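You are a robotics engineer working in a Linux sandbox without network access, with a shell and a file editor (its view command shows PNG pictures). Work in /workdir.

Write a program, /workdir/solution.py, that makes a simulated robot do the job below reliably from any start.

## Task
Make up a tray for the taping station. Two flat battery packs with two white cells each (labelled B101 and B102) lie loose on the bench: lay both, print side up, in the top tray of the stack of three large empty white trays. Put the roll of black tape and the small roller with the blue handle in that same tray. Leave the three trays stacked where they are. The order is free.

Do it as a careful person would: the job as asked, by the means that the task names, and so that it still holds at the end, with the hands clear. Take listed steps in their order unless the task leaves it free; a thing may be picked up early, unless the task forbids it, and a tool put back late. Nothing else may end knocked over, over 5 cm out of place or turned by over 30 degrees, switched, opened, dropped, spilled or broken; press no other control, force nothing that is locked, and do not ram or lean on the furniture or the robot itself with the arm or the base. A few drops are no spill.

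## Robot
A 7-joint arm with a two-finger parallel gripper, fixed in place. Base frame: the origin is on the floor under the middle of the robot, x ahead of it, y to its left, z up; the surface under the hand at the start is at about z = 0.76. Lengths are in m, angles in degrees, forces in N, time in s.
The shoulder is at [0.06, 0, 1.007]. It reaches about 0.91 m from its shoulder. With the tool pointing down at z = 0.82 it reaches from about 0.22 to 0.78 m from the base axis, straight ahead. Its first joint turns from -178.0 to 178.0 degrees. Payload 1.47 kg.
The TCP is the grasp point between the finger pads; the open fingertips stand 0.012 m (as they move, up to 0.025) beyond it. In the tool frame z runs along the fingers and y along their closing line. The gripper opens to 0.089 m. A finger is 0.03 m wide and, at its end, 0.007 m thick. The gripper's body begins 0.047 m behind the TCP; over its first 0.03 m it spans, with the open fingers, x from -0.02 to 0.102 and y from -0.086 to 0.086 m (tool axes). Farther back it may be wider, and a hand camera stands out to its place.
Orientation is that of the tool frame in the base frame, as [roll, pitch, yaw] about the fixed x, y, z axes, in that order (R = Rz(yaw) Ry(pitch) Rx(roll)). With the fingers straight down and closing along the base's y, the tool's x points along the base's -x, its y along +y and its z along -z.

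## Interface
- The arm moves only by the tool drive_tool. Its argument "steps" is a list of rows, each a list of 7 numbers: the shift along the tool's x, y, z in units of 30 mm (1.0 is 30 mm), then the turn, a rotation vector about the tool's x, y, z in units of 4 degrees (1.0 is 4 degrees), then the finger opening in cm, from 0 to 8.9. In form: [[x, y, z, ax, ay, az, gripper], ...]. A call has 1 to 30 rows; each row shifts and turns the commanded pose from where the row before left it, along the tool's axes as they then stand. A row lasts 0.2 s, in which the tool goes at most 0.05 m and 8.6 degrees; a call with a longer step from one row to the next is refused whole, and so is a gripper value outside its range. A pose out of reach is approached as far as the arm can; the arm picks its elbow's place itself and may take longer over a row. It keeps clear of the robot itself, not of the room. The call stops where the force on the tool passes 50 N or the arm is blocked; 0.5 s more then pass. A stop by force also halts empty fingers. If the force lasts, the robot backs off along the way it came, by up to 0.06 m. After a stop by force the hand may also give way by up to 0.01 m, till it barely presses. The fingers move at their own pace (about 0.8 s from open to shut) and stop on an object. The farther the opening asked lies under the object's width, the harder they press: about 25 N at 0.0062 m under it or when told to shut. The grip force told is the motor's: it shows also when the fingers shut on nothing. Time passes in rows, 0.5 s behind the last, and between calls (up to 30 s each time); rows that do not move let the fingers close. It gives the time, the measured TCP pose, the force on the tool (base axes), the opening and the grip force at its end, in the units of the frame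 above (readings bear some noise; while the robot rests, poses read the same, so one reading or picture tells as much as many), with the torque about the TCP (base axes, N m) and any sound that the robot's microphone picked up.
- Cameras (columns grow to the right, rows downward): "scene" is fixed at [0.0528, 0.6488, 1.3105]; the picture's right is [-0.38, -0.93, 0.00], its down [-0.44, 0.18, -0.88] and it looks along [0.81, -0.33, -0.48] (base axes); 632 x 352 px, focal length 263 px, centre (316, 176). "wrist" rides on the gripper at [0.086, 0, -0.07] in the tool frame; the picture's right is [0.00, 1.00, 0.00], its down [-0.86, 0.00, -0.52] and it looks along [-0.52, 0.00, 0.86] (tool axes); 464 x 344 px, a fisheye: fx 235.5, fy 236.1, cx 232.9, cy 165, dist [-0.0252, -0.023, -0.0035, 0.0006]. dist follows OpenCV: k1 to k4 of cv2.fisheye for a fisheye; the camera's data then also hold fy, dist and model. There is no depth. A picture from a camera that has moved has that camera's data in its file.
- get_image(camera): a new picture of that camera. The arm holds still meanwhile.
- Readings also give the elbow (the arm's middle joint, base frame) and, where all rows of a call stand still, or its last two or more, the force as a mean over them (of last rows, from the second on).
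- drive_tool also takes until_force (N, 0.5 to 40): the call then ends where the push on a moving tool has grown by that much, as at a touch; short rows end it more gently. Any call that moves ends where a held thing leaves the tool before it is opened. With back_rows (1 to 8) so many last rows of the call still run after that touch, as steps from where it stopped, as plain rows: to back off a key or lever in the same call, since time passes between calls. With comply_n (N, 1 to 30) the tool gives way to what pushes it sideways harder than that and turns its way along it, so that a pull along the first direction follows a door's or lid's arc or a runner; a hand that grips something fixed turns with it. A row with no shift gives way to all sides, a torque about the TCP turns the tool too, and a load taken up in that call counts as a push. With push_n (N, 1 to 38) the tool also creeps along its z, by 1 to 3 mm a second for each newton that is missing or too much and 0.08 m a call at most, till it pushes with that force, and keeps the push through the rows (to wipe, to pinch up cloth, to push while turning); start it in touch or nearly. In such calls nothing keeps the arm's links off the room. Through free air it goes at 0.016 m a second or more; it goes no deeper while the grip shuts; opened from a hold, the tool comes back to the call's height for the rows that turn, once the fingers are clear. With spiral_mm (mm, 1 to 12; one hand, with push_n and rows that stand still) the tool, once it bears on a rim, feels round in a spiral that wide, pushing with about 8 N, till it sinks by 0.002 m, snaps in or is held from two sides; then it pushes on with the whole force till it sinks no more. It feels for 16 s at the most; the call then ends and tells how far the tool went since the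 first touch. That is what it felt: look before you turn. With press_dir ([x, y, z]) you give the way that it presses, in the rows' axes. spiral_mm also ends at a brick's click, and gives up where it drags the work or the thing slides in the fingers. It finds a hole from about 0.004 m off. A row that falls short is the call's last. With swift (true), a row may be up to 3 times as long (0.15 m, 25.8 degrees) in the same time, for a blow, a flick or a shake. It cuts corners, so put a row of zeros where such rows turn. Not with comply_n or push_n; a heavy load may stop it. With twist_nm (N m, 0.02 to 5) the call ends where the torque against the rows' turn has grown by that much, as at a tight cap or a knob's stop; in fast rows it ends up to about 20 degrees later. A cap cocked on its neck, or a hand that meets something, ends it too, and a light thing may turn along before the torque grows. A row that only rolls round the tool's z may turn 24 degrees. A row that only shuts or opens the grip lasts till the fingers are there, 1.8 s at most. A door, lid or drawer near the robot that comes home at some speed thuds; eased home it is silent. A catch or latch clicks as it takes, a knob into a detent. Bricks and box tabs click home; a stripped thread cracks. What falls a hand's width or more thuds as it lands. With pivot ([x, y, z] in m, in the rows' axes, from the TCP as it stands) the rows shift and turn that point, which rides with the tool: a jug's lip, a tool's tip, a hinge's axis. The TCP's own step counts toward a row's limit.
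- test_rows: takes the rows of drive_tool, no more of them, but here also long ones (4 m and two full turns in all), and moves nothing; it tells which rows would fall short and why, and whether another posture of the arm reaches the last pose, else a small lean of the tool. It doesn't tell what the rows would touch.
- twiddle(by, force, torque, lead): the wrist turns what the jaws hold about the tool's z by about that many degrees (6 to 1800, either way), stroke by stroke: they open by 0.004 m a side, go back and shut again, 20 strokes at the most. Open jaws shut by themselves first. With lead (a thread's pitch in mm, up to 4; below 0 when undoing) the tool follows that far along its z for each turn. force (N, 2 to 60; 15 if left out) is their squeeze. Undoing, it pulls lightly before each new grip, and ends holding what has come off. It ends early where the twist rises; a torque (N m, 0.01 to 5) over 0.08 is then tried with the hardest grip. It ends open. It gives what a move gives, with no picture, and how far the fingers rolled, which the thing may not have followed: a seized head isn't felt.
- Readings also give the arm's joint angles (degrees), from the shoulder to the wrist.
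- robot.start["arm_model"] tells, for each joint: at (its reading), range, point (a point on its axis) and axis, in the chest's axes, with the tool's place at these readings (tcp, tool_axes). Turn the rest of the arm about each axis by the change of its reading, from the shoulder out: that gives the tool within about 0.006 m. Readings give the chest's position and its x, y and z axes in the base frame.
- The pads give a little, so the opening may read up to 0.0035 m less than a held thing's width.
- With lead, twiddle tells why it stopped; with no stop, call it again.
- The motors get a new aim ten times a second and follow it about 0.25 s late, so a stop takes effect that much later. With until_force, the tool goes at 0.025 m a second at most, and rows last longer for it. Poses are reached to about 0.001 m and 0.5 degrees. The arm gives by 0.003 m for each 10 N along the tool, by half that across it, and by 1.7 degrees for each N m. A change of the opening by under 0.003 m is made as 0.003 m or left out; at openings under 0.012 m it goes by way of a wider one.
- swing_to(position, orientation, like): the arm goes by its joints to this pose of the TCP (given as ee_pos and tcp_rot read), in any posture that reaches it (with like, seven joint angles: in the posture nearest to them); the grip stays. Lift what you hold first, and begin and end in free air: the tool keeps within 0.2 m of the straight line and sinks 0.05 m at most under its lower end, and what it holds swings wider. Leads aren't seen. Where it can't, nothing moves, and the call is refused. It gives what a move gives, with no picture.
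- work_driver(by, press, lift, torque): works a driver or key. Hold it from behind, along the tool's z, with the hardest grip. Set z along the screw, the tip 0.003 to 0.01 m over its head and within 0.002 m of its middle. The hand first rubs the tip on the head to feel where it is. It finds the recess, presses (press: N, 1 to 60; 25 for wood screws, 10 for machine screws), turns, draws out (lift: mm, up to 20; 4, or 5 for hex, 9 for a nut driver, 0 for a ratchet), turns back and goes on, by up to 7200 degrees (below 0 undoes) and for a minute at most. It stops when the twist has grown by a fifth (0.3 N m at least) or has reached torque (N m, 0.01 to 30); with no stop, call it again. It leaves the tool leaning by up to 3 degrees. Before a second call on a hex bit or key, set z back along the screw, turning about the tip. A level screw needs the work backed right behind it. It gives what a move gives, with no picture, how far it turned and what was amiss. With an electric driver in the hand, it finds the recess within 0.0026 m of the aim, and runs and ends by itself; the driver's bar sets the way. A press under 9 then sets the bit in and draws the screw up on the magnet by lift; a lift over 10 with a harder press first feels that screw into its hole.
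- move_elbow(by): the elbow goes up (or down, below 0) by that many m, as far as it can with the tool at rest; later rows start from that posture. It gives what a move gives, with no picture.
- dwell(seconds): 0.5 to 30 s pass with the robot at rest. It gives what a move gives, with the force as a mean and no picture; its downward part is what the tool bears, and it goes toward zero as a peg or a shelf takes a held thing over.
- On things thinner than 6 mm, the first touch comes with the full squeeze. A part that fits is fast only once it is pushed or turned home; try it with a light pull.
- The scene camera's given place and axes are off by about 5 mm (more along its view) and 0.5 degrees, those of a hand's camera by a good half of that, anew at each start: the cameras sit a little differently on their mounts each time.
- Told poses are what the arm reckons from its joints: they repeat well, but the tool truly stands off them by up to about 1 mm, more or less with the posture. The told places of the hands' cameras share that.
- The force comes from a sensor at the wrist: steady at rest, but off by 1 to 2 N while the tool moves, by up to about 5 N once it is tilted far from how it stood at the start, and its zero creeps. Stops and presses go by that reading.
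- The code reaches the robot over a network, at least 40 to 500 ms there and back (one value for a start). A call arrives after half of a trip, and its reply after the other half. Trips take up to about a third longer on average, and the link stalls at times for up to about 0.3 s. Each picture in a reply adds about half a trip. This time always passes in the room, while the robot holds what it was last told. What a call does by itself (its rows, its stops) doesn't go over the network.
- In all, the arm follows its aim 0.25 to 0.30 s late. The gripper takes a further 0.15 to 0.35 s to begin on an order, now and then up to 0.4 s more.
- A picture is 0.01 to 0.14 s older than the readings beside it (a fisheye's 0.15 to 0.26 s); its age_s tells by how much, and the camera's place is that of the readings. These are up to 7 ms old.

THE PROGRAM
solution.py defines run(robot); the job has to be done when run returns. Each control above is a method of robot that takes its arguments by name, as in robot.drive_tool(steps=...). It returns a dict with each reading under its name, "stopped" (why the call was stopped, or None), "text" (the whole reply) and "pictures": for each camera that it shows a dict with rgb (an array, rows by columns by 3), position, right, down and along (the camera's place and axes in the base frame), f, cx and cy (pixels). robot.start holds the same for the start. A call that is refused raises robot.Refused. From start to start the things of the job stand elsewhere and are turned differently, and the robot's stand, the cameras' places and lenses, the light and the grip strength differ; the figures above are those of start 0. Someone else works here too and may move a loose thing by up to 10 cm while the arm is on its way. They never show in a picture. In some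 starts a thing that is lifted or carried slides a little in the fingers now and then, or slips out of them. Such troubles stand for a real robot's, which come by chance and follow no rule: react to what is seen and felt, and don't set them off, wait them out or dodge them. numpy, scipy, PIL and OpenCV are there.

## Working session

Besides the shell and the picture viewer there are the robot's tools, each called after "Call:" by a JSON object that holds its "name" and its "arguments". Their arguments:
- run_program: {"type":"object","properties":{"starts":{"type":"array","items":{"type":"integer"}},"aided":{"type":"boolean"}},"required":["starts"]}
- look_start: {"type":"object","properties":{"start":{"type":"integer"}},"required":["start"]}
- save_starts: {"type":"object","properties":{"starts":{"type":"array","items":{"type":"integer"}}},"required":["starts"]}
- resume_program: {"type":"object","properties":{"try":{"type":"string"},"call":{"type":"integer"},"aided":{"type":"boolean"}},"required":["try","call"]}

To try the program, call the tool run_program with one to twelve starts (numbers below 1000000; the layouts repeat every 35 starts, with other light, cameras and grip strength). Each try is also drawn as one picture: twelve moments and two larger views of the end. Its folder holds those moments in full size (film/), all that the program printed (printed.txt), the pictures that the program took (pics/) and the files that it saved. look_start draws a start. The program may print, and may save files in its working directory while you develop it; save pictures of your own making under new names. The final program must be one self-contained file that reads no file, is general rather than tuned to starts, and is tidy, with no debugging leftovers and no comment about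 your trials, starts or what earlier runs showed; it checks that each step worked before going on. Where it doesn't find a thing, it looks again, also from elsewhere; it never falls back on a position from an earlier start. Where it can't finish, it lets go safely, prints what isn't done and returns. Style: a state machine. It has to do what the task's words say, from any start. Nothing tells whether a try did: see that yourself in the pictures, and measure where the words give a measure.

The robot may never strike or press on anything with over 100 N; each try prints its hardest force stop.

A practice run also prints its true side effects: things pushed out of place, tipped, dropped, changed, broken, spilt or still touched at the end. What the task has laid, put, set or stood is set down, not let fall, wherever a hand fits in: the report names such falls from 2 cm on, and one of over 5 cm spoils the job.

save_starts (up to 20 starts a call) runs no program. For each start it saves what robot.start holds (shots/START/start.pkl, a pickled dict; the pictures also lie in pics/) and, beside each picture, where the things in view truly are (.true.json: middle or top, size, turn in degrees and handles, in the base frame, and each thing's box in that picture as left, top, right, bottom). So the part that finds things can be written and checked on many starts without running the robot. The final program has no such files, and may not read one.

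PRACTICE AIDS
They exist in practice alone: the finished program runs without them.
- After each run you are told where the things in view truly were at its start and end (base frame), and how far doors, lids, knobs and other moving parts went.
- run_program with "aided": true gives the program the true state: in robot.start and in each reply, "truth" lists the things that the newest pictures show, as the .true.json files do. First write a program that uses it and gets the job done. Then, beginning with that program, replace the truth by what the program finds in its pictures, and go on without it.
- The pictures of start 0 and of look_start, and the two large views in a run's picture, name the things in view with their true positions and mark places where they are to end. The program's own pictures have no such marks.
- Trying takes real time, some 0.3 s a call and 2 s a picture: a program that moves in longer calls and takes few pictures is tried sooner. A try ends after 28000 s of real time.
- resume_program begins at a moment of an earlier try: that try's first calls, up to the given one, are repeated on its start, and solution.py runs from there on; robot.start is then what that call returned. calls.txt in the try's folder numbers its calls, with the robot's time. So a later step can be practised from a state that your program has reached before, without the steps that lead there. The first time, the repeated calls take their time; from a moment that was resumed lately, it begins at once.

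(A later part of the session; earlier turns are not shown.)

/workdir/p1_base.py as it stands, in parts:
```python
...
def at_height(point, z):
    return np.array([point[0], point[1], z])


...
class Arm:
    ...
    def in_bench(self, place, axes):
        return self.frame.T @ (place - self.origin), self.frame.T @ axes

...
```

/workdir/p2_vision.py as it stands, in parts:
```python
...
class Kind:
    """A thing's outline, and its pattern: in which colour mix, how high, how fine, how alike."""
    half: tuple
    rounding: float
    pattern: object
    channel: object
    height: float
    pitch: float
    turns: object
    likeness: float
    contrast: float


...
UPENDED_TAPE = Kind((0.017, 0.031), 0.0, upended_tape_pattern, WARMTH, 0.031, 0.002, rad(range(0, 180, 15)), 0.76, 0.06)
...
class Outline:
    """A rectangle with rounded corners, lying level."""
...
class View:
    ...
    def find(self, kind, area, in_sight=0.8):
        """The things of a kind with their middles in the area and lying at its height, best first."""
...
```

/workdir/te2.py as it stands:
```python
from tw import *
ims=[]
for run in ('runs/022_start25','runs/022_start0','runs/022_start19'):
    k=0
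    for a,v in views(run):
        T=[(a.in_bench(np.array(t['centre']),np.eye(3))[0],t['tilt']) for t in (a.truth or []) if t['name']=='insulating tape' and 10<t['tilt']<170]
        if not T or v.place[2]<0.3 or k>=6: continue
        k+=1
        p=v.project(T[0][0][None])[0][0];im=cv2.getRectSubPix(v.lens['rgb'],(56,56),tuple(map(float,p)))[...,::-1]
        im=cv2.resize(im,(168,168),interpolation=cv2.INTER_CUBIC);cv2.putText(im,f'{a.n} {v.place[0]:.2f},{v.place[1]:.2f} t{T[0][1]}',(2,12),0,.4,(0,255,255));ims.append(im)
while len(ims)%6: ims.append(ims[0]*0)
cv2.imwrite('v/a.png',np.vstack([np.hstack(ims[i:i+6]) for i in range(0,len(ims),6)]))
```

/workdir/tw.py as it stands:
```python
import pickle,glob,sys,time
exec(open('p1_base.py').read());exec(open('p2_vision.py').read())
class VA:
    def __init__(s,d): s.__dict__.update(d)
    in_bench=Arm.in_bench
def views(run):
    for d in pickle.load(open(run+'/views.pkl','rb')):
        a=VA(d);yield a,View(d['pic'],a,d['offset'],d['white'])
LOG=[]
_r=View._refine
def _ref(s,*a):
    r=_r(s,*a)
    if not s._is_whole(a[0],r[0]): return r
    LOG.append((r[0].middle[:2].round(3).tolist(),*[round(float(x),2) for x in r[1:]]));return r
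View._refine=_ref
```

Call:
{"name": "run_program", "arguments": {"starts": [21,24,32,34,4,6], "aided": true}}

```text
start 21: the program ran to its end; ended at 561 s after 305 calls; force stops 0; side effects: none; picture: runs/025_start21/film.png
truly, at the start (base frame, m): plain battery pack middle [0.578, 0.329, 0.763], turned -66.0 degrees; large tray middle [0.715, -0.145, 0.794], turned -90.0 degrees; plain battery pack middle [0.52, -0.65, 0.763], turned 3.0 degrees; insulating tape middle [0.59, 0.089, 0.769], turned -161.0 degrees; tape roller middle [0.61, -0.335, 0.769], turned 166.0 degrees; large battery tray middle [0.715, -0.145, 0.781], turned -90.0 degrees; large battery tray middle [0.715, -0.145, 0.768], turned -90.0 degrees; roller wheel middle [0.547, -0.319, 0.772], turned to 0.0 degrees (shut 0.0, open 360.0); laid tape strip middle [0.636, 0.298, 0.766], turned -66.0 degrees
truly, at the end (base frame, m): plain battery pack middle [0.848, -0.122, 0.792], turned 90.0 degrees; large tray middle [0.715, -0.145, 0.794], turned -90.0 degrees; plain battery pack middle [0.6, -0.174, 0.792], turned 82.0 degrees; insulating tape middle [0.755, -0.187, 0.798], turned 127.0 degrees; tape roller middle [0.811, -0.245, 0.802], turned 179.0 degrees; laid tape strip middle [0.569, -0.117, 0.795], turned 82.0 degrees; roller wheel middle [0.746, -0.248, 0.806], turned to 18.8 degrees (shut 0.0, open 360.0); large battery tray middle [0.715, -0.145, 0.781], turned -90.0 degrees; large battery tray middle [0.715, -0.145, 0.768], turned -90.0 degrees; lead of pack b one zero two middle [0.786, -0.048, 0.791], turned to -0.4 degrees (shut 0.0, open 90.0); laid tape strip middle [0.809, -0.07, 0.795], turned 90.0 degrees; tape strip middle [0.732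, -0.322, 0.761], turned -89.0 degrees; tape strip middle [0.75, -0.321, 0.761], turned -89.0 degrees; tape strip middle [0.768, -0.321, 0.761], turned -89.0 degrees; tape strip middle [0.786, -0.32, 0.761], turned -89.0 degrees; tape strip middle [0.804, -0.32, 0.761], turned -89.0 degrees
truly, parts that move: roller wheel turns from 0 (shut) to 360 (open) degrees: 0 at the start, 0 to 18.8 on the way, 18.8 at the end; lead of pack b one zero one turns from 0 (shut) to 90 (open) degrees: -0.9 at the start, -3.1 to 30.8 on the way, 1.2 at the end; left margin of the tape sheet turns from 0 (shut) to 90 (open) degrees: -0 at the start, -0 to -0 on the way, -0 at the end; right margin of the tape sheet turns from 0 (shut) to 90 (open) degrees: -0 at the start, -0 to -0 on the way, -0 at the end; probe clamp lever turns from -3 (shut) to 80 (open) degrees: 80 at the start, 80 to 80 on the way, 80 at the end; lead of pack b one zero two turns from 0 (shut) to 90 (open) degrees: -0.9 at the start, -3.6 to -0.4 on the way, -0.4 at the end; lead of pack b one zero seven turns from 0 (shut) to 90 (open) degrees: -0.4 at the start, -0.4 to -0.4 on the way, -0.4 at the end; left margin of the part-used tape sheet turns from 0 (shut) to 90 (open) degrees: -0 at the start, -0 to -0 on the way, -0 at the end
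SET_DOWN: forced
LAY_DOWN: forced
SET_DOWN: forced
TAKE_AT_EDGE: the level hand has no room at this part of the edge
The tray is made up.

start 24: the program ran to its end; ended at 626 s after 348 calls; force stops 0; side effects: insulating tape was let fall 5 cm into its place; picture: runs/025_start24/film.png
truly, at the start (base frame, m): plain battery pack middle [0.598, 0.363, 0.763], turned -20.0 degrees; large tray middle [0.715, -0.095, 0.794], turned -90.0 degrees; plain battery pack middle [0.619, -0.437, 0.763], turned -128.0 degrees; insulating tape middle [0.541, 0.195, 0.769], turned -151.0 degrees; tape roller middle [0.588, -0.282, 0.769], turned -12.0 degrees; roller wheel middle [0.652, -0.295, 0.772], turned to -0.0 degrees (shut 0.0, open 360.0); large battery tray middle [0.715, -0.095, 0.781], turned -90.0 degrees; large battery tray middle [0.715, -0.095, 0.768], turned -90.0 degrees; tape strip middle [0.732, -0.272, 0.761], turned -89.0 degrees; tape strip middle [0.75, -0.271, 0.761], turned -89.0 degrees
truly, at the end (base frame, m): plain battery pack middle [0.859, -0.068, 0.792], turned 94.0 degrees; large tray middle [0.727, -0.101, 0.794], turned -86.0 degrees; plain battery pack middle [0.615, -0.136, 0.792], turned 84.0 degrees; insulating tape middle [0.599, 0.051, 0.79], turned -166.0 degrees; tape roller middle [0.826, -0.191, 0.801], turned 4.0 degrees; laid tape strip middle [0.581, -0.08, 0.795], turned 84.0 degrees; lead of pack b one zero one middle [0.561, -0.056, 0.792], turned to 1.2 degrees (shut 0.0, open 90.0); large battery tray middle [0.726, -0.101, 0.781], turned -87.0 degrees; large battery tray middle [0.725, -0.101, 0.768], turned -87.0 degrees; lead of pack b one zero two middle [0.792, 0.002, 0.791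], turned to -0.4 degrees (shut 0.0, open 90.0); laid tape strip middle [0.817, -0.018, 0.795], turned 94.0 degrees; tape strip middle [0.732, -0.272, 0.761], turned -89.0 degrees; tape strip middle [0.75, -0.271, 0.761], turned -89.0 degrees; tape strip middle [0.768, -0.271, 0.761], turned -89.0 degrees; roller wheel middle [0.89, -0.187, 0.801], turned to -77.6 degrees (shut 0.0, open 360.0); tape strip middle [0.786, -0.27, 0.761], turned -89.0 degrees
truly, parts that move: roller wheel turns from 0 (shut) to 360 (open) degrees: -0 at the start, -77.6 to 0.2 on the way, -77.6 at the end; lead of pack b one zero one turns from 0 (shut) to 90 (open) degrees: -0.9 at the start, -2.2 to 29.3 on the way, 1.2 at the end; left margin of the tape sheet turns from 0 (shut) to 90 (open) degrees: -0 at the start, -0 to -0 on the way, -0 at the end; right margin of the tape sheet turns from 0 (shut) to 90 (open) degrees: -0 at the start, -0 to -0 on the way, -0 at the end; probe clamp lever turns from -3 (shut) to 80 (open) degrees: 80 at the start, 80 to 80 on the way, 80 at the end; tester power switch turns from 0 (shut) to 90 (open) degrees: 0 at the start, 0 to 0 on the way, 0 at the end; lead of pack b one zero two turns from 0 (shut) to 90 (open) degrees: -0.9 at the start, -3.2 to -0.4 on the way, -0.4 at the end; lead of pack b one zero seven turns from 0 (shut) to 90 (open) degrees: -0.4 at the start, -0.4 to -0.4 on the way, -0.4 at the end
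SET_DOWN: forced
PUSH: the fingers came down on something
LAY_DOWN: forced
SET_DOWN: forced
LOOK_CLOSE: the roll of tape is not in sight
LOOK_CLOSE: the roll of tape is not in sight
LOOK_CLOSE: the roll of tape is not in sight
LOOK_CLOSE: the roll of tape is not in sight
LOOK_CLOSE: the roll of tape is not in sight
LOOK_CLOSE: the roll of tape is not in sight
LOOK_CLOSE: the roll of tape is not in sight
LOOK_CLOSE: the roll of tape is not in sight
LOOK_CLOSE: the roll of tape is not in sight
LOOK_CLOSE: the roll of tape is not in sight
LOOK_CLOSE: the roll of tape is not in sight
Not done: a roll of tape is not in the tray.

start 32: the program ran to its end; ended at 573 s after 344 calls; force stops 0; side effects: insulating tape was let fall 5 cm into its place; picture: runs/025_start32/film.png
truly, at the start (base frame, m): plain battery pack middle [0.56, 0.363, 0.763], turned 153.0 degrees; large tray middle [0.715, -0.095, 0.794], turned -90.0 degrees; plain battery pack middle [0.611, -0.582, 0.763], turned -172.0 degrees; insulating tape middle [0.555, 0.149, 0.769], turned 124.0 degrees; tape roller middle [0.526, -0.375, 0.769], turned -129.0 degrees; roller wheel middle [0.485, -0.426, 0.772], turned to -0.0 degrees (shut 0.0, open 360.0); laid tape strip middle [0.565, -0.629, 0.766], turned -172.0 degrees; lead of pack b one zero one middle [0.546, -0.655, 0.762], turned to -0.9 degrees (shut 0.0, open 90.0)
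truly, at the end (base frame, m): plain battery pack middle [0.662, -0.069, 0.792], turned 90.0 degrees; large tray middle [0.715, -0.095, 0.794], turned -90.0 degrees; plain battery pack middle [0.848, -0.071, 0.792], turned 90.0 degrees; insulating tape middle [0.592, 0.066, 0.79], turned 127.0 degrees; tape roller middle [0.807, -0.193, 0.798], turned 180.0 degrees; laid tape strip middle [0.622, -0.016, 0.795], turned 90.0 degrees; large battery tray middle [0.715, -0.095, 0.781], turned -90.0 degrees; roller wheel middle [0.742, -0.193, 0.802], turned to 151.6 degrees (shut 0.0, open 360.0); large battery tray middle [0.715, -0.095, 0.768], turned -90.0 degrees; lead of pack b one zero one middle [0.786, 0.003, 0.791], turned to -1.2 degrees (shut 0.0, open 90.0); laid tape strip middle [0.809, -0.019, 0.795], turned 90.0 degrees; tape strip middle [0.732, -0.272, 0.761], turned -89.0 degrees; tape strip middle [0.75, -0.271, 0.761], turned -89.0 degrees; tape strip middle [0.768, -0.271, 0.761], turned -89.0 degrees; tape strip middle [0.786, -0.27, 0.761], turned -89.0 degrees; tape strip middle [0.804, -0.27, 0.761], turned -89.0 degrees
truly, parts that move: roller wheel turns from 0 (shut) to 360 (open) degrees: -0 at the start, -0 to 151.8 on the way, 151.6 at the end; lead of pack b one zero one turns from 0 (shut) to 90 (open) degrees: -0.9 at the start, -2.7 to -0.9 on the way, -1.2 at the end; right margin of the tape sheet turns from 0 (shut) to 90 (open) degrees: -0 at the start, -0 to -0 on the way, -0 at the end; left margin of the tape sheet turns from 0 (shut) to 90 (open) degrees: -0 at the start, -0 to -0 on the way, -0 at the end; probe clamp lever turns from -3 (shut) to 80 (open) degrees: 80 at the start, 80 to 80 on the way, 80 at the end; lead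 of pack b one zero two turns from 0 (shut) to 90 (open) degrees: -0.9 at the start, -2.9 to 2.7 on the way, -0.5 at the end; lead of pack b one zero seven turns from 0 (shut) to 90 (open) degrees: -0.4 at the start, -0.4 to -0.4 on the way, -0.4 at the end; left margin of the part-used tape sheet turns from 0 (shut) to 90 (open) degrees: -0 at the start, -0 to -0 on the way, -0 at the end
SET_DOWN: forced
SET_DOWN: forced
LOOK_CLOSE: the roll of tape is not in sight
LOOK_CLOSE: the roll of tape is not in sight
LOOK_CLOSE: the roll of tape is not in sight
LOOK_CLOSE: the roll of tape is not in sight
LOOK_CLOSE: the roll of tape is not in sight
LOOK_CLOSE: the roll of tape is not in sight
LOOK_CLOSE: the roll of tape is not in sight
LOOK_CLOSE: the roll of tape is not in sight
LOOK_CLOSE: the roll of tape is not in sight
LOOK_CLOSE: the roll of tape is not in sight
LOOK_CLOSE: the roll of tape is not in sight
LAY_DOWN: forced flip
Not done: a roll of tape is not in the tray.

start 34: the program ran to its end; ended at 803 s after 407 calls; force stops 0; side effects: insulating tape was let fall 4 cm into its place; picture: runs/025_start34/film.png
truly, at the start (base frame, m): plain battery pack middle [0.627, 0.343, 0.763], turned -39.0 degrees; large tray middle [0.765, -0.095, 0.794], turned -90.0 degrees; plain battery pack middle [0.586, -0.531, 0.763], turned 52.0 degrees; insulating tape middle [0.528, 0.17, 0.769], turned -71.0 degrees; tape roller middle [0.675, -0.286, 0.769], turned -9.0 degrees; large battery tray middle [0.765, -0.095, 0.781], turned -90.0 degrees; large battery tray middle [0.765, -0.095, 0.768], turned -90.0 degrees; laid tape strip middle [0.692, 0.341, 0.766], turned -39.0 degrees
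truly, at the end (base frame, m): plain battery pack middle [0.713, -0.068, 0.792], turned 90.0 degrees; large tray middle [0.765, -0.094, 0.794], turned -90.0 degrees; plain battery pack middle [0.899, -0.07, 0.792], turned 89.0 degrees; insulating tape middle [0.616, 0.068, 0.79], turned -66.0 degrees; tape roller middle [0.851, -0.193, 0.798], turned -1.0 degrees; laid tape strip middle [0.674, -0.016, 0.795], turned 90.0 degrees; lead of pack b one zero two middle [0.651, 0.006, 0.791], turned to -1.2 degrees (shut 0.0, open 90.0); large battery tray middle [0.765, -0.094, 0.781], turned -90.0 degrees; large battery tray middle [0.765, -0.094, 0.768], turned -90.0 degrees; lead of pack b one zero one middle [0.837, 0.004, 0.791], turned to -0.8 degrees (shut 0.0, open 90.0); laid tape strip middle [0.86, -0.018, 0.795], turned 89.0 degrees; tape strip middle [0.782, -0.272, 0.761], turned -89.0 degrees; roller wheel middle [0.916, -0.194, 0.802], turned to 49.7 degrees (shut 0.0, open 360.0); tape strip middle [0.8, -0.271, 0.761], turned -89.0 degrees; tape strip middle [0.818, -0.271, 0.761], turned -89.0 degrees; tape strip middle [0.836, -0.27, 0.761], turned -89.0 degrees
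truly, parts that move: roller wheel turns from 0 (shut) to 360 (open) degrees: -0 at the start, -0 to 49.7 on the way, 49.7 at the end; lead of pack b one zero one turns from 0 (shut) to 90 (open) degrees: -0.9 at the start, -2.6 to 1.9 on the way, -0.8 at the end; left margin of the tape sheet turns from 0 (shut) to 90 (open) degrees: -0 at the start, -0 to -0 on the way, -0 at the end; right margin of the tape sheet turns from 0 (shut) to 90 (open) degrees: -0 at the start, -0 to -0 on the way, -0 at the end; probe clamp lever turns from -3 (shut) to 80 (open) degrees: 80 at the start, 80 to 80 on the way, 80 at the end; lead of pack b one zero two turns from 0 (shut) to 90 (open) degrees: -0.9 at the start, -3.6 to -0.7 on the way, -1.2 at the end; lead of pack b one zero seven turns from 0 (shut) to 90 (open) degrees: -0.4 at the start, -0.4 to -0.4 on the way, -0.4 at the end; left margin of the part-used tape sheet turns from 0 (shut) to 90 (open) degrees: -0 at the start, -0 to -0 on the way, -0 at the end
SET_DOWN: it slipped out of the fingers
PICK_UP: the fingers came down on something
PICK_UP: the fingers came down on something
PICK_UP: the fingers came down on something
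LAY_DOWN: forced flip
SET_DOWN: forced
LOOK_CLOSE: the roll of tape is not in sight
LOOK_CLOSE: the roll of tape is not in sight
LOOK_CLOSE: the roll of tape is not in sight
LOOK_CLOSE: the roll of tape is not in sight
LOOK_CLOSE: the roll of tape is not in sight
LOOK_CLOSE: the roll of tape is not in sight
LOOK_CLOSE: the roll of tape is not in sight
LOOK_CLOSE: the roll of tape is not in sight
LOOK_CLOSE: the roll of tape is not in sight
LOOK_CLOSE: the roll of tape is not in sight
LOOK_CLOSE: the roll of tape is not in sight
TAKE_AT_EDGE: the level hand has no room at this part of the edge
Not done: a roll of tape is not in the tray.

start 4: the program ran to its end; ended at 926 s after 510 calls; force stops 0; side effects: insulating tape was let fall 4 cm into its place; picture: runs/025_start4/film.png
truly, at the start (base frame, m): plain battery pack middle [0.478, 0.371, 0.763], turned -167.0 degrees; large tray middle [0.665, -0.095, 0.794], turned -90.0 degrees; plain battery pack middle [0.563, -0.599, 0.763], turned 178.0 degrees; insulating tape middle [0.536, 0.127, 0.769], turned -69.0 degrees; tape roller middle [0.628, -0.338, 0.769], turned -89.0 degrees; large battery tray middle [0.665, -0.095, 0.781], turned -90.0 degrees; large battery tray middle [0.665, -0.095, 0.768], turned -90.0 degrees; tape strip middle [0.682, -0.272, 0.761], turned -89.0 degrees; tape strip middle [0.7, -0.271, 0.761], turned -89.0 degrees; tape strip middle [0.684, -0.342, 0.761], turned -89.0 degrees; tape strip middle [0.718, -0.271, 0.761], turned -89.0 degrees; tape strip middle [0.702, -0.342, 0.761], turned -89.0 degrees; tape strip middle [0.736, -0.27, 0.761], turned -89.0 degrees; tape strip middle [0.72, -0.341, 0.761], turned -89.0 degrees; tape strip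 middle [0.754, -0.27, 0.761], turned -89.0 degrees; tape strip middle [0.738, -0.341, 0.761], turned -89.0 degrees
truly, at the end (base frame, m): plain battery pack middle [0.613, -0.073, 0.792], turned 90.0 degrees; large tray middle [0.665, -0.095, 0.794], turned -90.0 degrees; plain battery pack middle [0.8, -0.071, 0.792], turned 90.0 degrees; insulating tape middle [0.552, 0.066, 0.79], turned -64.0 degrees; tape roller middle [0.755, -0.195, 0.801], turned 1.0 degrees; laid tape strip middle [0.573, -0.021, 0.795], turned 90.0 degrees; large battery tray middle [0.665, -0.095, 0.781], turned -90.0 degrees; large battery tray middle [0.665, -0.095, 0.768], turned -90.0 degrees; lead of pack b one zero one middle [0.738, 0.004, 0.791], turned to -1.2 degrees (shut 0.0, open 90.0); laid tape strip middle [0.761, -0.019, 0.795], turned 90.0 degrees; tape strip middle [0.682, -0.272, 0.761], turned -89.0 degrees; roller wheel middle [0.821, -0.194, 0.801], turned to -7.6 degrees (shut 0.0, open 360.0); tape strip middle [0.7, -0.271, 0.761], turned -89.0 degrees; tape strip middle [0.718, -0.271, 0.761], turned -89.0 degrees; tape strip middle [0.736, -0.27, 0.761], turned -89.0 degrees; tape strip middle [0.754, -0.27, 0.761], turned -89.0 degrees
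truly, parts that move: lead of pack b one zero two turns from 0 (shut) to 90 (open) degrees: -0.9 at the start, -3.2 to 2.4 on the way, -1.2 at the end; roller wheel turns from 0 (shut) to 360 (open) degrees: -0 at the start, -7.7 to -0 on the way, -7.6 at the end; lead of pack b one zero one turns from 0 (shut) to 90 (open) degrees: -0.9 at the start, -2.7 to 2.4 on the way, -1.2 at the end; left margin of the tape sheet turns from 0 (shut) to 90 (open) degrees: -0 at the start, -0 to -0 on the way, -0 at the end; probe clamp lever turns from -3 (shut) to 80 (open) degrees: 80 at the start, 80 to 80 on the way, 80 at the end; right margin of the tape sheet turns from 0 (shut) to 90 (open) degrees: -0 at the start, -0 to -0 on the way, -0 at the end; tester start button slides from 0 (shut) to 4 (open) mm: -0 at the start, -0 to -0 on the way, -0 at the end; emergency stop knob slides from 0 (shut) to 8 (open) mm: 0 at the start, 0 to 0 on the way, 0 at the end
SET_DOWN: forced
LAY_DOWN: forced flip
LAY_DOWN: it slipped out of the fingers
SET_DOWN: forced
LOOK_CLOSE: the roll of tape is not in sight
LOOK_CLOSE: the roll of tape is not in sight
LOOK_CLOSE: the roll of tape is not in sight
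LOOK_CLOSE: the roll of tape is not in sight
LOOK_CLOSE: the roll of tape is not in sight
LOOK_CLOSE: the roll of tape is not in sight
LOOK_CLOSE: the roll of tape is not in sight
LOOK_CLOSE: the roll of tape is not in sight
LOOK_CLOSE: the roll of tape is not in sight
LOOK_CLOSE: the roll of tape is not in sight
LOOK_CLOSE: the roll of tape is not in sight
LAY_DOWN: it slipped out of the fingers
Not done: a roll of tape is not in the tray.

start 6: the program ran to its end; ended at 759 s after 401 calls; force stops 0; side effects: big tray was pushed out of place; roller was dropped, not set down; tape roller was let fall 5 cm into its place; picture: runs/025_start6/film.png
truly, at the start (base frame, m): plain battery pack middle [0.567, 0.414, 0.763], turned -148.0 degrees; large tray middle [0.715, -0.045, 0.794], turned -90.0 degrees; plain battery pack middle [0.546, -0.307, 0.763], turned -170.0 degrees; insulating tape middle [0.532, 0.241, 0.769], turned 11.0 degrees; tape roller middle [0.666, -0.456, 0.769], turned 161.0 degrees; large battery tray middle [0.715, -0.045, 0.781], turned -90.0 degrees; large battery tray middle [0.715, -0.045, 0.768], turned -90.0 degrees; lead of pack b one zero two middle [0.537, 0.321, 0.762], turned to -0.9 degrees (shut 0.0, open 90.0); tape strip middle [0.732, -0.222, 0.761], turned -89.0 degrees; laid tape strip middle [0.502, -0.355, 0.766], turned -170.0 degrees; tape strip middle [0.75, -0.221, 0.761], turned -89.0 degrees; laid tape strip middle [0.544, 0.353, 0.766], turned -148.0 degrees; tape strip middle [0.768, -0.221, 0.761], turned -89.0 degrees; lead of pack b one zero one middle [0.484, -0.382, 0.762], turned to -0.9 degrees (shut 0.0, open 90.0); tape strip middle [0.786, -0.22, 0.761], turned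 -89.0 degrees
truly, at the end (base frame, m): plain battery pack middle [0.609, -0.11, 0.792], turned 101.0 degrees; large tray middle [0.729, -0.096, 0.794], turned -70.0 degrees; plain battery pack middle [0.842, -0.027, 0.792], turned 111.0 degrees; insulating tape middle [0.795, -0.148, 0.798], turned -7.0 degrees; tape roller middle [0.653, -0.286, 0.772], turned -158.0 degrees; laid tape strip middle [0.56, -0.067, 0.795], turned 101.0 degrees; large battery tray middle [0.729, -0.096, 0.781], turned -70.0 degrees; large battery tray middle [0.73, -0.095, 0.768], turned -71.0 degrees; lead of pack b one zero one middle [0.757, 0.021, 0.792], turned to 1.4 degrees (shut 0.0, open 90.0); laid tape strip middle [0.787, 0.008, 0.795], turned 111.0 degrees; roller wheel middle [0.593, -0.31, 0.772], turned to 131.7 degrees (shut 0.0, open 360.0); tape strip middle [0.753, -0.26, 0.761], turned -86.0 degrees; tape strip middle [0.771, -0.259, 0.761], turned -86.0 degrees; tape strip middle [0.789, -0.258, 0.761], turned -86.0 degrees; tape strip middle [0.807, -0.257, 0.761], turned -86.0 degrees; tape strip middle [0.825, -0.256, 0.761], turned -86.0 degrees
truly, parts that move: lead of pack b one zero two turns from 0 (shut) to 90 (open) degrees: -0.9 at the start, -5.9 to -0.9 on the way, -1.2 at the end; lead of pack b one zero one turns from 0 (shut) to 90 (open) degrees: -0.9 at the start, -2.7 to 2.4 on the way, 1.4 at the end; roller wheel turns from 0 (shut) to 360 (open) degrees: -0 at the start, -0 to 131.7 on the way, 131.7 at the end; right margin of the tape sheet turns from 0 (shut) to 90 (open) degrees: -0 at the start, -0 to -0 on the way, -0 at the end; left margin of the tape sheet turns from 0 (shut) to 90 (open) degrees: -0 at the start, -0 to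 0.8 on the way, 0.8 at the end; lead of pack b one zero seven turns from 0 (shut) to 90 (open) degrees: -0.4 at the start, -0.4 to -0.4 on the way, -0.4 at the end; left margin of the part-used tape sheet turns from 0 (shut) to 90 (open) degrees: -0 at the start, -0 to -0 on the way, -0 at the end
SET_DOWN: forced
PICK_UP: the fingers came down on something
PICK_UP: the fingers did not get the roll of tape
SET_DOWN: forced
LAY_DOWN: forced
PICK_UP: the roller is no longer where it was seen
PICK_UP: the fingers did not get the roller
PICK_UP: the roller is no longer where it was seen
PICK_UP: the fingers did not get the roller
PICK_UP: the roller is no longer where it was seen
PICK_UP: the fingers did not get the roller
PICK_UP: the roller is no longer where it was seen
PICK_UP: the fingers did not get the roller
PICK_UP: the roller is no longer where it was seen
PICK_UP: the fingers did not get the roller
PICK_UP: the roller is no longer where it was seen
Not done: a roller is not in the tray.
```

```bash
cd /workdir && for s in 6 24; do echo == $s; grep -A36 "FORCED.*pack" runs/025_start$s/log.txt | grep "FORCED\|true\|NUDGE\|stop\|stroke" | cut -c1-190 | head -14; done; grep -B3 -A1 "came down\|no room" runs/025_start{34,21,24,6}/log.txt | grep "true\|SETBACK\|stroke\|early" | cut -c10-200; sed -i "s/for run in .*/for run in ('runs\/025_start24','runs\/025_start32','runs\/025_start4'):/; s/v.place\[2\]<0.3 or k>=6/v.place[2]<0.2 or k>=4/" te2.py; python3 te2.py
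```

```text
== 6
[262 507s]   FORCED at [-0.0903, 0.1254, 0.1405] battery pack
[268 517s]   true pack(-91,156,168d z42 t6) tray(3,265,-0d z34 t0) pack(-22,395,180d z32 t0) tape(76,307,63d z38 t180) roller(170,175,-96d z13 t90)
[270 519s]   true pack(-91,156,168d z42 t6)
[270 519s] NUDGE
[270 519s]   stroke 34 5
[278 539s]   true pack(-20,152,172d z40 t5) tray(25,270,6d z34 t0) pack(-14,397,-174d z32 t0) tape(93,320,69d z38 t180) roller(191,177,-80d z12 t177)
[280 541s]   true pack(-20,152,172d z40 t5)
[280 541s] NUDGE
[280 541s]   stroke 33 5
[288 563s]   true pack(40,152,-174d z40 t5) tray(54,278,20d z34 t0) pack(-15,391,-159d z32 t0) tape(106,343,83d z38 t180) roller(243,200,-68d z12 t177)
[290 565s]   true pack(40,152,-174d z40 t5)
[290 565s] NUDGE
[290 565s]   stroke 33 4
[298 584s]   true pack(67,157,-169d z32 t0) tray(54,278,20d z34 t0) pack(-15,391,-159d z32 t0) tape(106,343,83d z38 t180) roller(243,200,-68d z12 t177)
== 24
[173 338s]   FORCED at [0.1165, 0.1229, 0.1431] battery pack
[179 347s]   true tray(10,275,4d z34 t0) pack(106,155,175d z42 t6) roller(100,374,94d z41 t177)
[181 350s]   true pack(106,155,175d z42 t6)
[181 350s] NUDGE
[181 350s]   stroke 39 5
[189 370s]   true tray(10,275,4d z34 t0) pack(45,163,174d z32 t1) roller(100,374,94d z41 t177)
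[196 379s]   true tape(-286,89,-61d z9 t0)
[201 390s]   FORCED at [-0.1361, 0.1498, 0.0959] roll of tape
[206 396s]   true tray(10,275,4d z34 t0) pack(45,163,174d z32 t1) tape(-142,150,-74d z31 t56) roller(100,374,94d z41 t177)
[212 404s]   true tray(10,275,4d z34 t0) pack(45,163,174d z32 t1) tape(-142,150,-74d z31 t56) roller(100,374,94d z41 t177)
start34/log.txt-[24 39s]   true roller(184,173,68d z9 t0)
start34/log.txt:[28 48s]   SETBACK the fingers came down on something [-24.0, 36.0, 0.0, 110.0, 5.0, 4.0, -6.0] [0.1761, 0.1571, 0.0363]
start34/log.txt-[34 57s]   true roller(184,173,68d z9 t0)
start34/log.txt:[38 66s]   SETBACK the fingers came down on something [-24.0, 36.0, 1.0, 110.0, 3.0, 4.0, -4.0] [0.176, 0.1584, 0.0364]
start34/log.txt-[44 76s]   true roller(184,173,68d z9 t0)
start34/log.txt:[48 84s]   SETBACK the fingers came down on something [-14.0, 35.0, -11.0, 108.0, -24.0, 10.0, 44.0] [0.1746, 0.1584, 0.0453]
start34/log.txt-[342 672s]   true pack(-447,12,-180d z3 t0)
start34/log.txt:[346 682s]   SETBACK the level hand has no room at this part of the edge [172.0, -71.0, -101.0, 146.0, -157.0, 132.0, 30.0] [-0.4477, -0.0876, 0.1728]
start21/log.txt:[245 461s]   SETBACK the level hand has no room at this part of the edge [175.0, -65.0, -98.0, 153.0, -142.0, 138.0, 41.0] [-0.4728, -0.0876, 0.1727]
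start24/log.txt-[78 143s]   true pack(291,107,-71d z3 t0)
start24/log.txt-[78 143s]   stroke 0 10
start24/log.txt-[83 153s]   early 0.0042
start24/log.txt:[83 153s]   SETBACK the fingers came down on something [-23.0, 39.0, -2.0, 129.0, 10.0, -40.0, -1.0] [0.1972, 0.1486, 0.0311]
start6/log.txt-[29 44s]   true roller(170,175,-96d z13 t90)
start6/log.txt:[33 52s]   SETBACK the fingers came down on something [-29.0, 34.0, 11.0, 111.0, 22.0, 8.0, -40.0] [0.1723, 0.2199, 0.0473]
```

View /workdir/v/a.png

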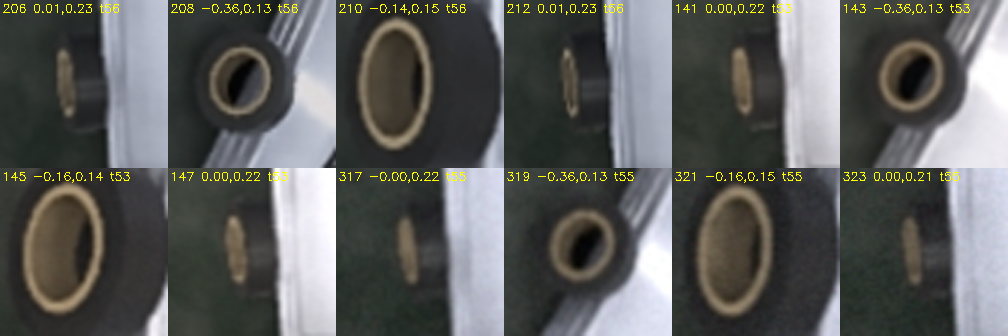

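```bash
cd /workdir && cat > te6.py <<'EOF'
from tw import *
object.__setattr__(UPENDED_TAPE,'likeness',0.5);object.__setattr__(UPENDED_TAPE,'contrast',0.02)
for run in sorted(glob.glob('runs/02[245]*')):
    k=Counter()
    for a,v in views(run):
        T=[(a.in_bench(np.array(t['centre']),np.eye(3))[0],t['tilt']) for t in (a.truth or []) if t['name']=='insulating tape' and 25<t['tilt']<155]
        key=v.place[2]>0.3
        if not T or v.place[2]<0.22 or k[key] or v.place[0]>-0.1 or (key and T[0][1]<80): continue
        k[key]+=1;LOG.clear();v.find(UPENDED_TAPE,Outline(at_height(T[0][0],0),0,(.27,.17)));print(run[5:],a.n,key,T[0][0].round(3),T[0][1],LOG[:3])
EOF
python3 te6.py; grep -h REFUSED runs/02[1-5]*/log.txt | cut -c10-120; grep -h -B1 "TAKE_AT_EDGE" -A1 runs/02[3-5]*/log.txt | grep opening | grep -o "\[-0.*" | cut -c1-90 | head -12; awk '/\[40 /,/\[179 /' runs/025_start24/log.txt | grep -v "early\|  seen" | cut -c1-150 | head -50
```

```text
022_start0 161 False [-0.172  0.179  0.024] 31 [([-0.248, 0.172], 0.7, 0.02, 1.0), ([-0.186, 0.178], 0.67, 0.11, 1.0), ([-0.106, 0.143], 0.65, 0.03, 1.0)]
022_start25 127 True [-0.176  0.182  0.031] 90 [([-0.188, 0.179], 0.88, 0.1, 0.99), ([-0.182, 0.32], 0.78, 0.02, 1.0)]
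022_start25 129 False [-0.176  0.182  0.031] 90 [([-0.182, 0.326], 0.75, 0.02, 1.0), ([-0.397, 0.14], 0.65, 0.03, 1.0), ([-0.402, 0.199], 0.63, 0.03, 1.0)]
024_start23 150 False [-0.16   0.185  0.03 ] 52 [([-0.248, 0.171], 0.73, 0.02, 1.0), ([-0.172, 0.18], 0.68, 0.09, 1.0), ([-0.078, 0.099], 0.69, 0.03, 0.74)]
024_start24 191 False [-0.158  0.142  0.03 ] 52 [([-0.104, 0.162], 0.84, 0.09, 1.0), ([-0.244, 0.167], 0.77, 0.02, 1.0), ([-0.17, 0.136], 0.63, 0.1, 1.0)]
024_start27 148 False [-0.162  0.103  0.03 ] 51 [([-0.247, 0.161], 0.8, 0.02, 1.0), ([-0.098, 0.131], 0.72, 0.03, 1.0), ([-0.172, 0.109], 0.66, 0.09, 1.0)]
024_start31 152 False [-0.16   0.169  0.03 ] 53 [([-0.248, 0.169], 0.79, 0.02, 1.0), ([-0.076, 0.091], 0.7, 0.04, 0.82), ([-0.171, 0.176], 0.68, 0.09, 1.0)]
025_start21 148 True [-0.176  0.172  0.031] 90 [([-0.187, 0.173], 0.89, 0.14, 1.0), ([-0.183, 0.329], 0.77, 0.03, 1.0), ([-0.27, 0.167], 0.75, 0.02, 1.0)]
025_start24 210 False [-0.142  0.15   0.031] 56 [([-0.243, 0.168], 0.75, 0.02, 1.0), ([-0.075, 0.168], 0.7, 0.08, 1.0), ([-0.153, 0.143], 0.62, 0.09, 1.0)]
025_start32 145 False [-0.16   0.139  0.03 ] 53 [([-0.402, 0.12], 0.7, 0.02, 1.0), ([-0.246, 0.167], 0.67, 0.01, 1.0), ([-0.414, 0.191], 0.67, 0.02, 1.0)]
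025_start34 195 False [-0.161  0.113  0.03 ] 55 [([-0.172, 0.108], 0.69, 0.07, 1.0), ([-0.247, 0.163], 0.67, 0.01, 1.0), ([-0.409, 0.211], 0.61, 0.06, 1.0)]
025_start4 321 False [-0.161  0.148  0.03 ] 55 [([-0.248, 0.166], 0.71, 0.02, 1.0), ([-0.171, 0.153], 0.66, 0.09, 1.0), ([0.015, 0.17], 0.61, 0.04, 1.0)]
]    REFUSED swing_to [88.0, 43.0, -16.0, 135.0, 76.0, -79.0, -91.0] it found no way there; nothing moved
]    REFUSED swing_to [94.0, 35.0, -14.0, 143.0, 80.0, -76.0, -85.0] it found no way there; nothing moved
]    REFUSED swing_to [97.0, 42.0, -17.0, 137.0, 85.0, -79.0, -91.0] it found no way there; nothing moved
]    REFUSED swing_to [86.0, 48.0, -12.0, 118.0, 80.0, -79.0, -103.0] it found no way there; nothing moved
    REFUSED swing_to [-77.0, -47.0, 26.0, 169.0, 31.0, 37.0, -22.0] it found no way there; nothing moved
    REFUSED swing_to [23.0, -31.0, -8.0, 174.0, 72.0, -15.0, 28.0] it found no way there; nothing moved
    REFUSED swing_to [39.0, -15.0, -6.0, 168.0, 64.0, -27.0, 52.0] it found no way there; nothing moved
    REFUSED swing_to [42.0, -5.0, -2.0, 159.0, 69.0, -29.0, 55.0] it found no way there; nothing moved
]    REFUSED swing_to [93.0, 37.0, -13.0, 137.0, 80.0, -75.0, -89.0] it found no way there; nothing moved
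]    REFUSED swing_to [96.0, 44.0, -16.0, 132.0, 86.0, -79.0, -95.0] it found no way there; nothing moved
]    REFUSED swing_to [97.0, 42.0, -17.0, 138.0, 85.0, -79.0, -90.0] it found no way there; nothing moved
]    REFUSED swing_to [86.0, 49.0, -11.0, 114.0, 81.0, -79.0, -106.0] it found no way there; nothing moved
]    REFUSED swing_to [-68.0, 14.0, 61.0, 137.0, -45.0, -2.0, -58.0] it found no way there; nothing moved
]    REFUSED swing_to [94.0, 35.0, -13.0, 143.0, 80.0, -76.0, -85.0] it found no way there; nothing moved
]    REFUSED swing_to [97.0, 42.0, -17.0, 138.0, 86.0, -79.0, -91.0] it found no way there; nothing moved
]    REFUSED swing_to [83.0, 46.0, -8.0, 115.0, 78.0, -75.0, -102.0] it found no way there; nothing moved
]    REFUSED swing_to [85.0, 51.0, -10.0, 108.0, 83.0, -79.0, -110.0] it found no way there; nothing moved
]    REFUSED swing_to [93.0, 36.0, -13.0, 140.0, 80.0, -75.0, -87.0] it found no way there; nothing moved
]    REFUSED swing_to [97.0, 43.0, -16.0, 134.0, 86.0, -79.0, -93.0] it found no way there; nothing moved
]    REFUSED swing_to [93.0, 35.0, -13.0, 142.0, 80.0, -76.0, -85.0] it found no way there; nothing moved
]    REFUSED swing_to [97.0, 42.0, -16.0, 136.0, 85.0, -79.0, -91.0] it found no way there; nothing moved
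]    REFUSED swing_to [96.0, 44.0, -15.0, 129.0, 87.0, -79.0, 83.0] it found no way there; nothing moved
]    REFUSED swing_to [87.0, 46.0, -13.0, 125.0, 79.0, -79.0, -98.0] it found no way there; nothing moved
]    REFUSED swing_to [83.0, 47.0, -8.0, 111.0, 79.0, -75.0, -105.0] it found no way there; nothing moved
]    REFUSED swing_to [85.0, 53.0, -10.0, 104.0, 84.0, -79.0, -113.0] it found no way there; nothing moved
[-0.4741, -0.0287, 0.0028] [77.0, 48.0, -5.0, 122.0, -105.0, 84.0, 82.0]
[-0.4456, -0.0257, 0.0028] [85.0, 49.0, -4.0, 121.0, -98.0, 85.0, 80.0]
[-0.3888, -0.0242, 0.0028] [86.0, 46.0, -7.0, 131.0, -98.0, 84.0, 87.0]
[-0.4037, -0.0318, 0.0028] [82.0, 44.0, -4.0, 136.0, -100.0, 88.0, 91.0]
[-0.4662, -0.0283, 0.0028] [86.0, 50.0, -5.0, 117.0, -96.0, 84.0, 78.0]
[-0.4487, -0.0283, 0.0028] [84.0, 49.0, -4.0, 121.0, -98.0, 86.0, 80.0]
[-0.5391, -0.0279, 0.0028] [80.0, 53.0, -5.0, 110.0, -102.0, 82.0, 75.0]
[-0.4405, -0.0297, 0.0028] [79.0, 47.0, -7.0, 127.0, -105.0, 84.0, 85.0]
[-0.5453, -0.029, 0.0028] [80.0, 54.0, -6.0, 108.0, -101.0, 81.0, 74.0]
[-0.5176, -0.0324, 0.0028] [79.0, 52.0, -5.0, 114.0, -102.0, 83.0, 76.0]
[-0.531, -0.0304, 0.0028] [77.0, 49.0, -5.0, 121.0, -104.0, 84.0, 81.0]
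[-0.4681, -0.0299, 0.0028] [77.0, 48.0, -5.0, 122.0, -105.0, 84.0, 82.0]
[40 67s]   true tray(4,263,0d z34 t0) roller(101,354,90d z41 t177)
[40 67s] SEARCH
[42 69s]   loose (346,168,-38d) clutter (440,353,90d)[0.07 0.12]
[44 71s]   true pack(346,168,-38d z3 t0)
[44 71s]   stroke 24 10
[52 92s]   want (245,103,-76d) lean 20 open 0.0
[55 96s]   true pack(246,85,-64d z3 t0)
[55 96s]   stroke 7 3
[62 112s]   want (280,111,-67d) lean 0 open 0.0
[65 116s]   true pack(283,104,-67d z3 t0)
[65 116s]   stroke 0 10
[73 138s]   want (361,102,-116d) lean 52 open 0.0
[76 142s]   true pack(291,107,-71d z3 t0)
[78 143s]   true pack(291,107,-71d z3 t0)
[78 143s]   stroke 0 10
[83 153s]   SETBACK the fingers came down on something [-23.0, 39.0, -2.0, 129.0, 10.0, -40.0, -1.0] [0.1972, 0.1486, 0.0311]
[83 153s] RECOVER
[85 156s] TAKE_STOCK
[89 162s]   true tray(9,274,3d z34 t0) roller(100,371,93d z41 t177)
[89 162s] SEARCH
[91 165s]   loose (288,110,-72d) clutter (438,355,90d)[0.06 0.12]
[93 168s]   true pack(291,107,-71d z3 t0)
[93 168s]   stroke 0 10
[101 190s]   want (367,101,-119d) lean 52 open 0.0
[104 194s]   true pack(295,109,-73d z3 t0)
[106 196s]   true pack(295,109,-73d z3 t0)
[106 196s]   stroke 0 10
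[114 219s]   want (372,98,-122d) lean 52 open 0.0
[117 223s]   true pack(388,103,-112d z3 t0)
[117 223s]   stroke 25 7
[125 242s]   want (317,140,-142d) lean 0 open 0.0
[128 246s]   true pack(324,147,-141d z3 t0)
[128 246s]   stroke 4 8
[136 267s]   want (368,73,-176d) lean 45 open 0.0
[139 271s]   true pack(382,67,-161d z3 t0)
[139 271s]   stroke 27 6
[146 290s]   want (456,82,-178d) lean 0 open 0.0
[149 294s]   true pack(458,75,-178d z3 t0)
[156 309s]   want (457,17,-180d) lean 30 open 0.06
[159 313s]   true pack(457,18,-180d z3 t0)
[159 313s] TAKE_AT_EDGE
[170 330s]   opening 0.0055 [0.4557, -0.0277, 0.0028] [-84.0, 64.0, 9.0, 87.0, 95.0, 78.0, -62.0]
[170 330s] LAY_DOWN
[171 330s]   inhand lay_down [1.0, -0.0, 46.0] at [457.0, 18.0, 3.0] -180 tilt 0 [-84.0, 64.0, 9.0, 87.0, 95.0, 78.0, -62.0]
[173 338s]   FORCED at [0.1165, 0.1229, 0.1431] battery pack
[176 344s]   SETBACK forced [-30.0, 7.0, 10.0, 130.0, 90.0, 13.0, -15.0] [0.1165, 0.1229, 0.1431]
[176 344s] RECOVER
[176 344s] TAKE_STOCK
```

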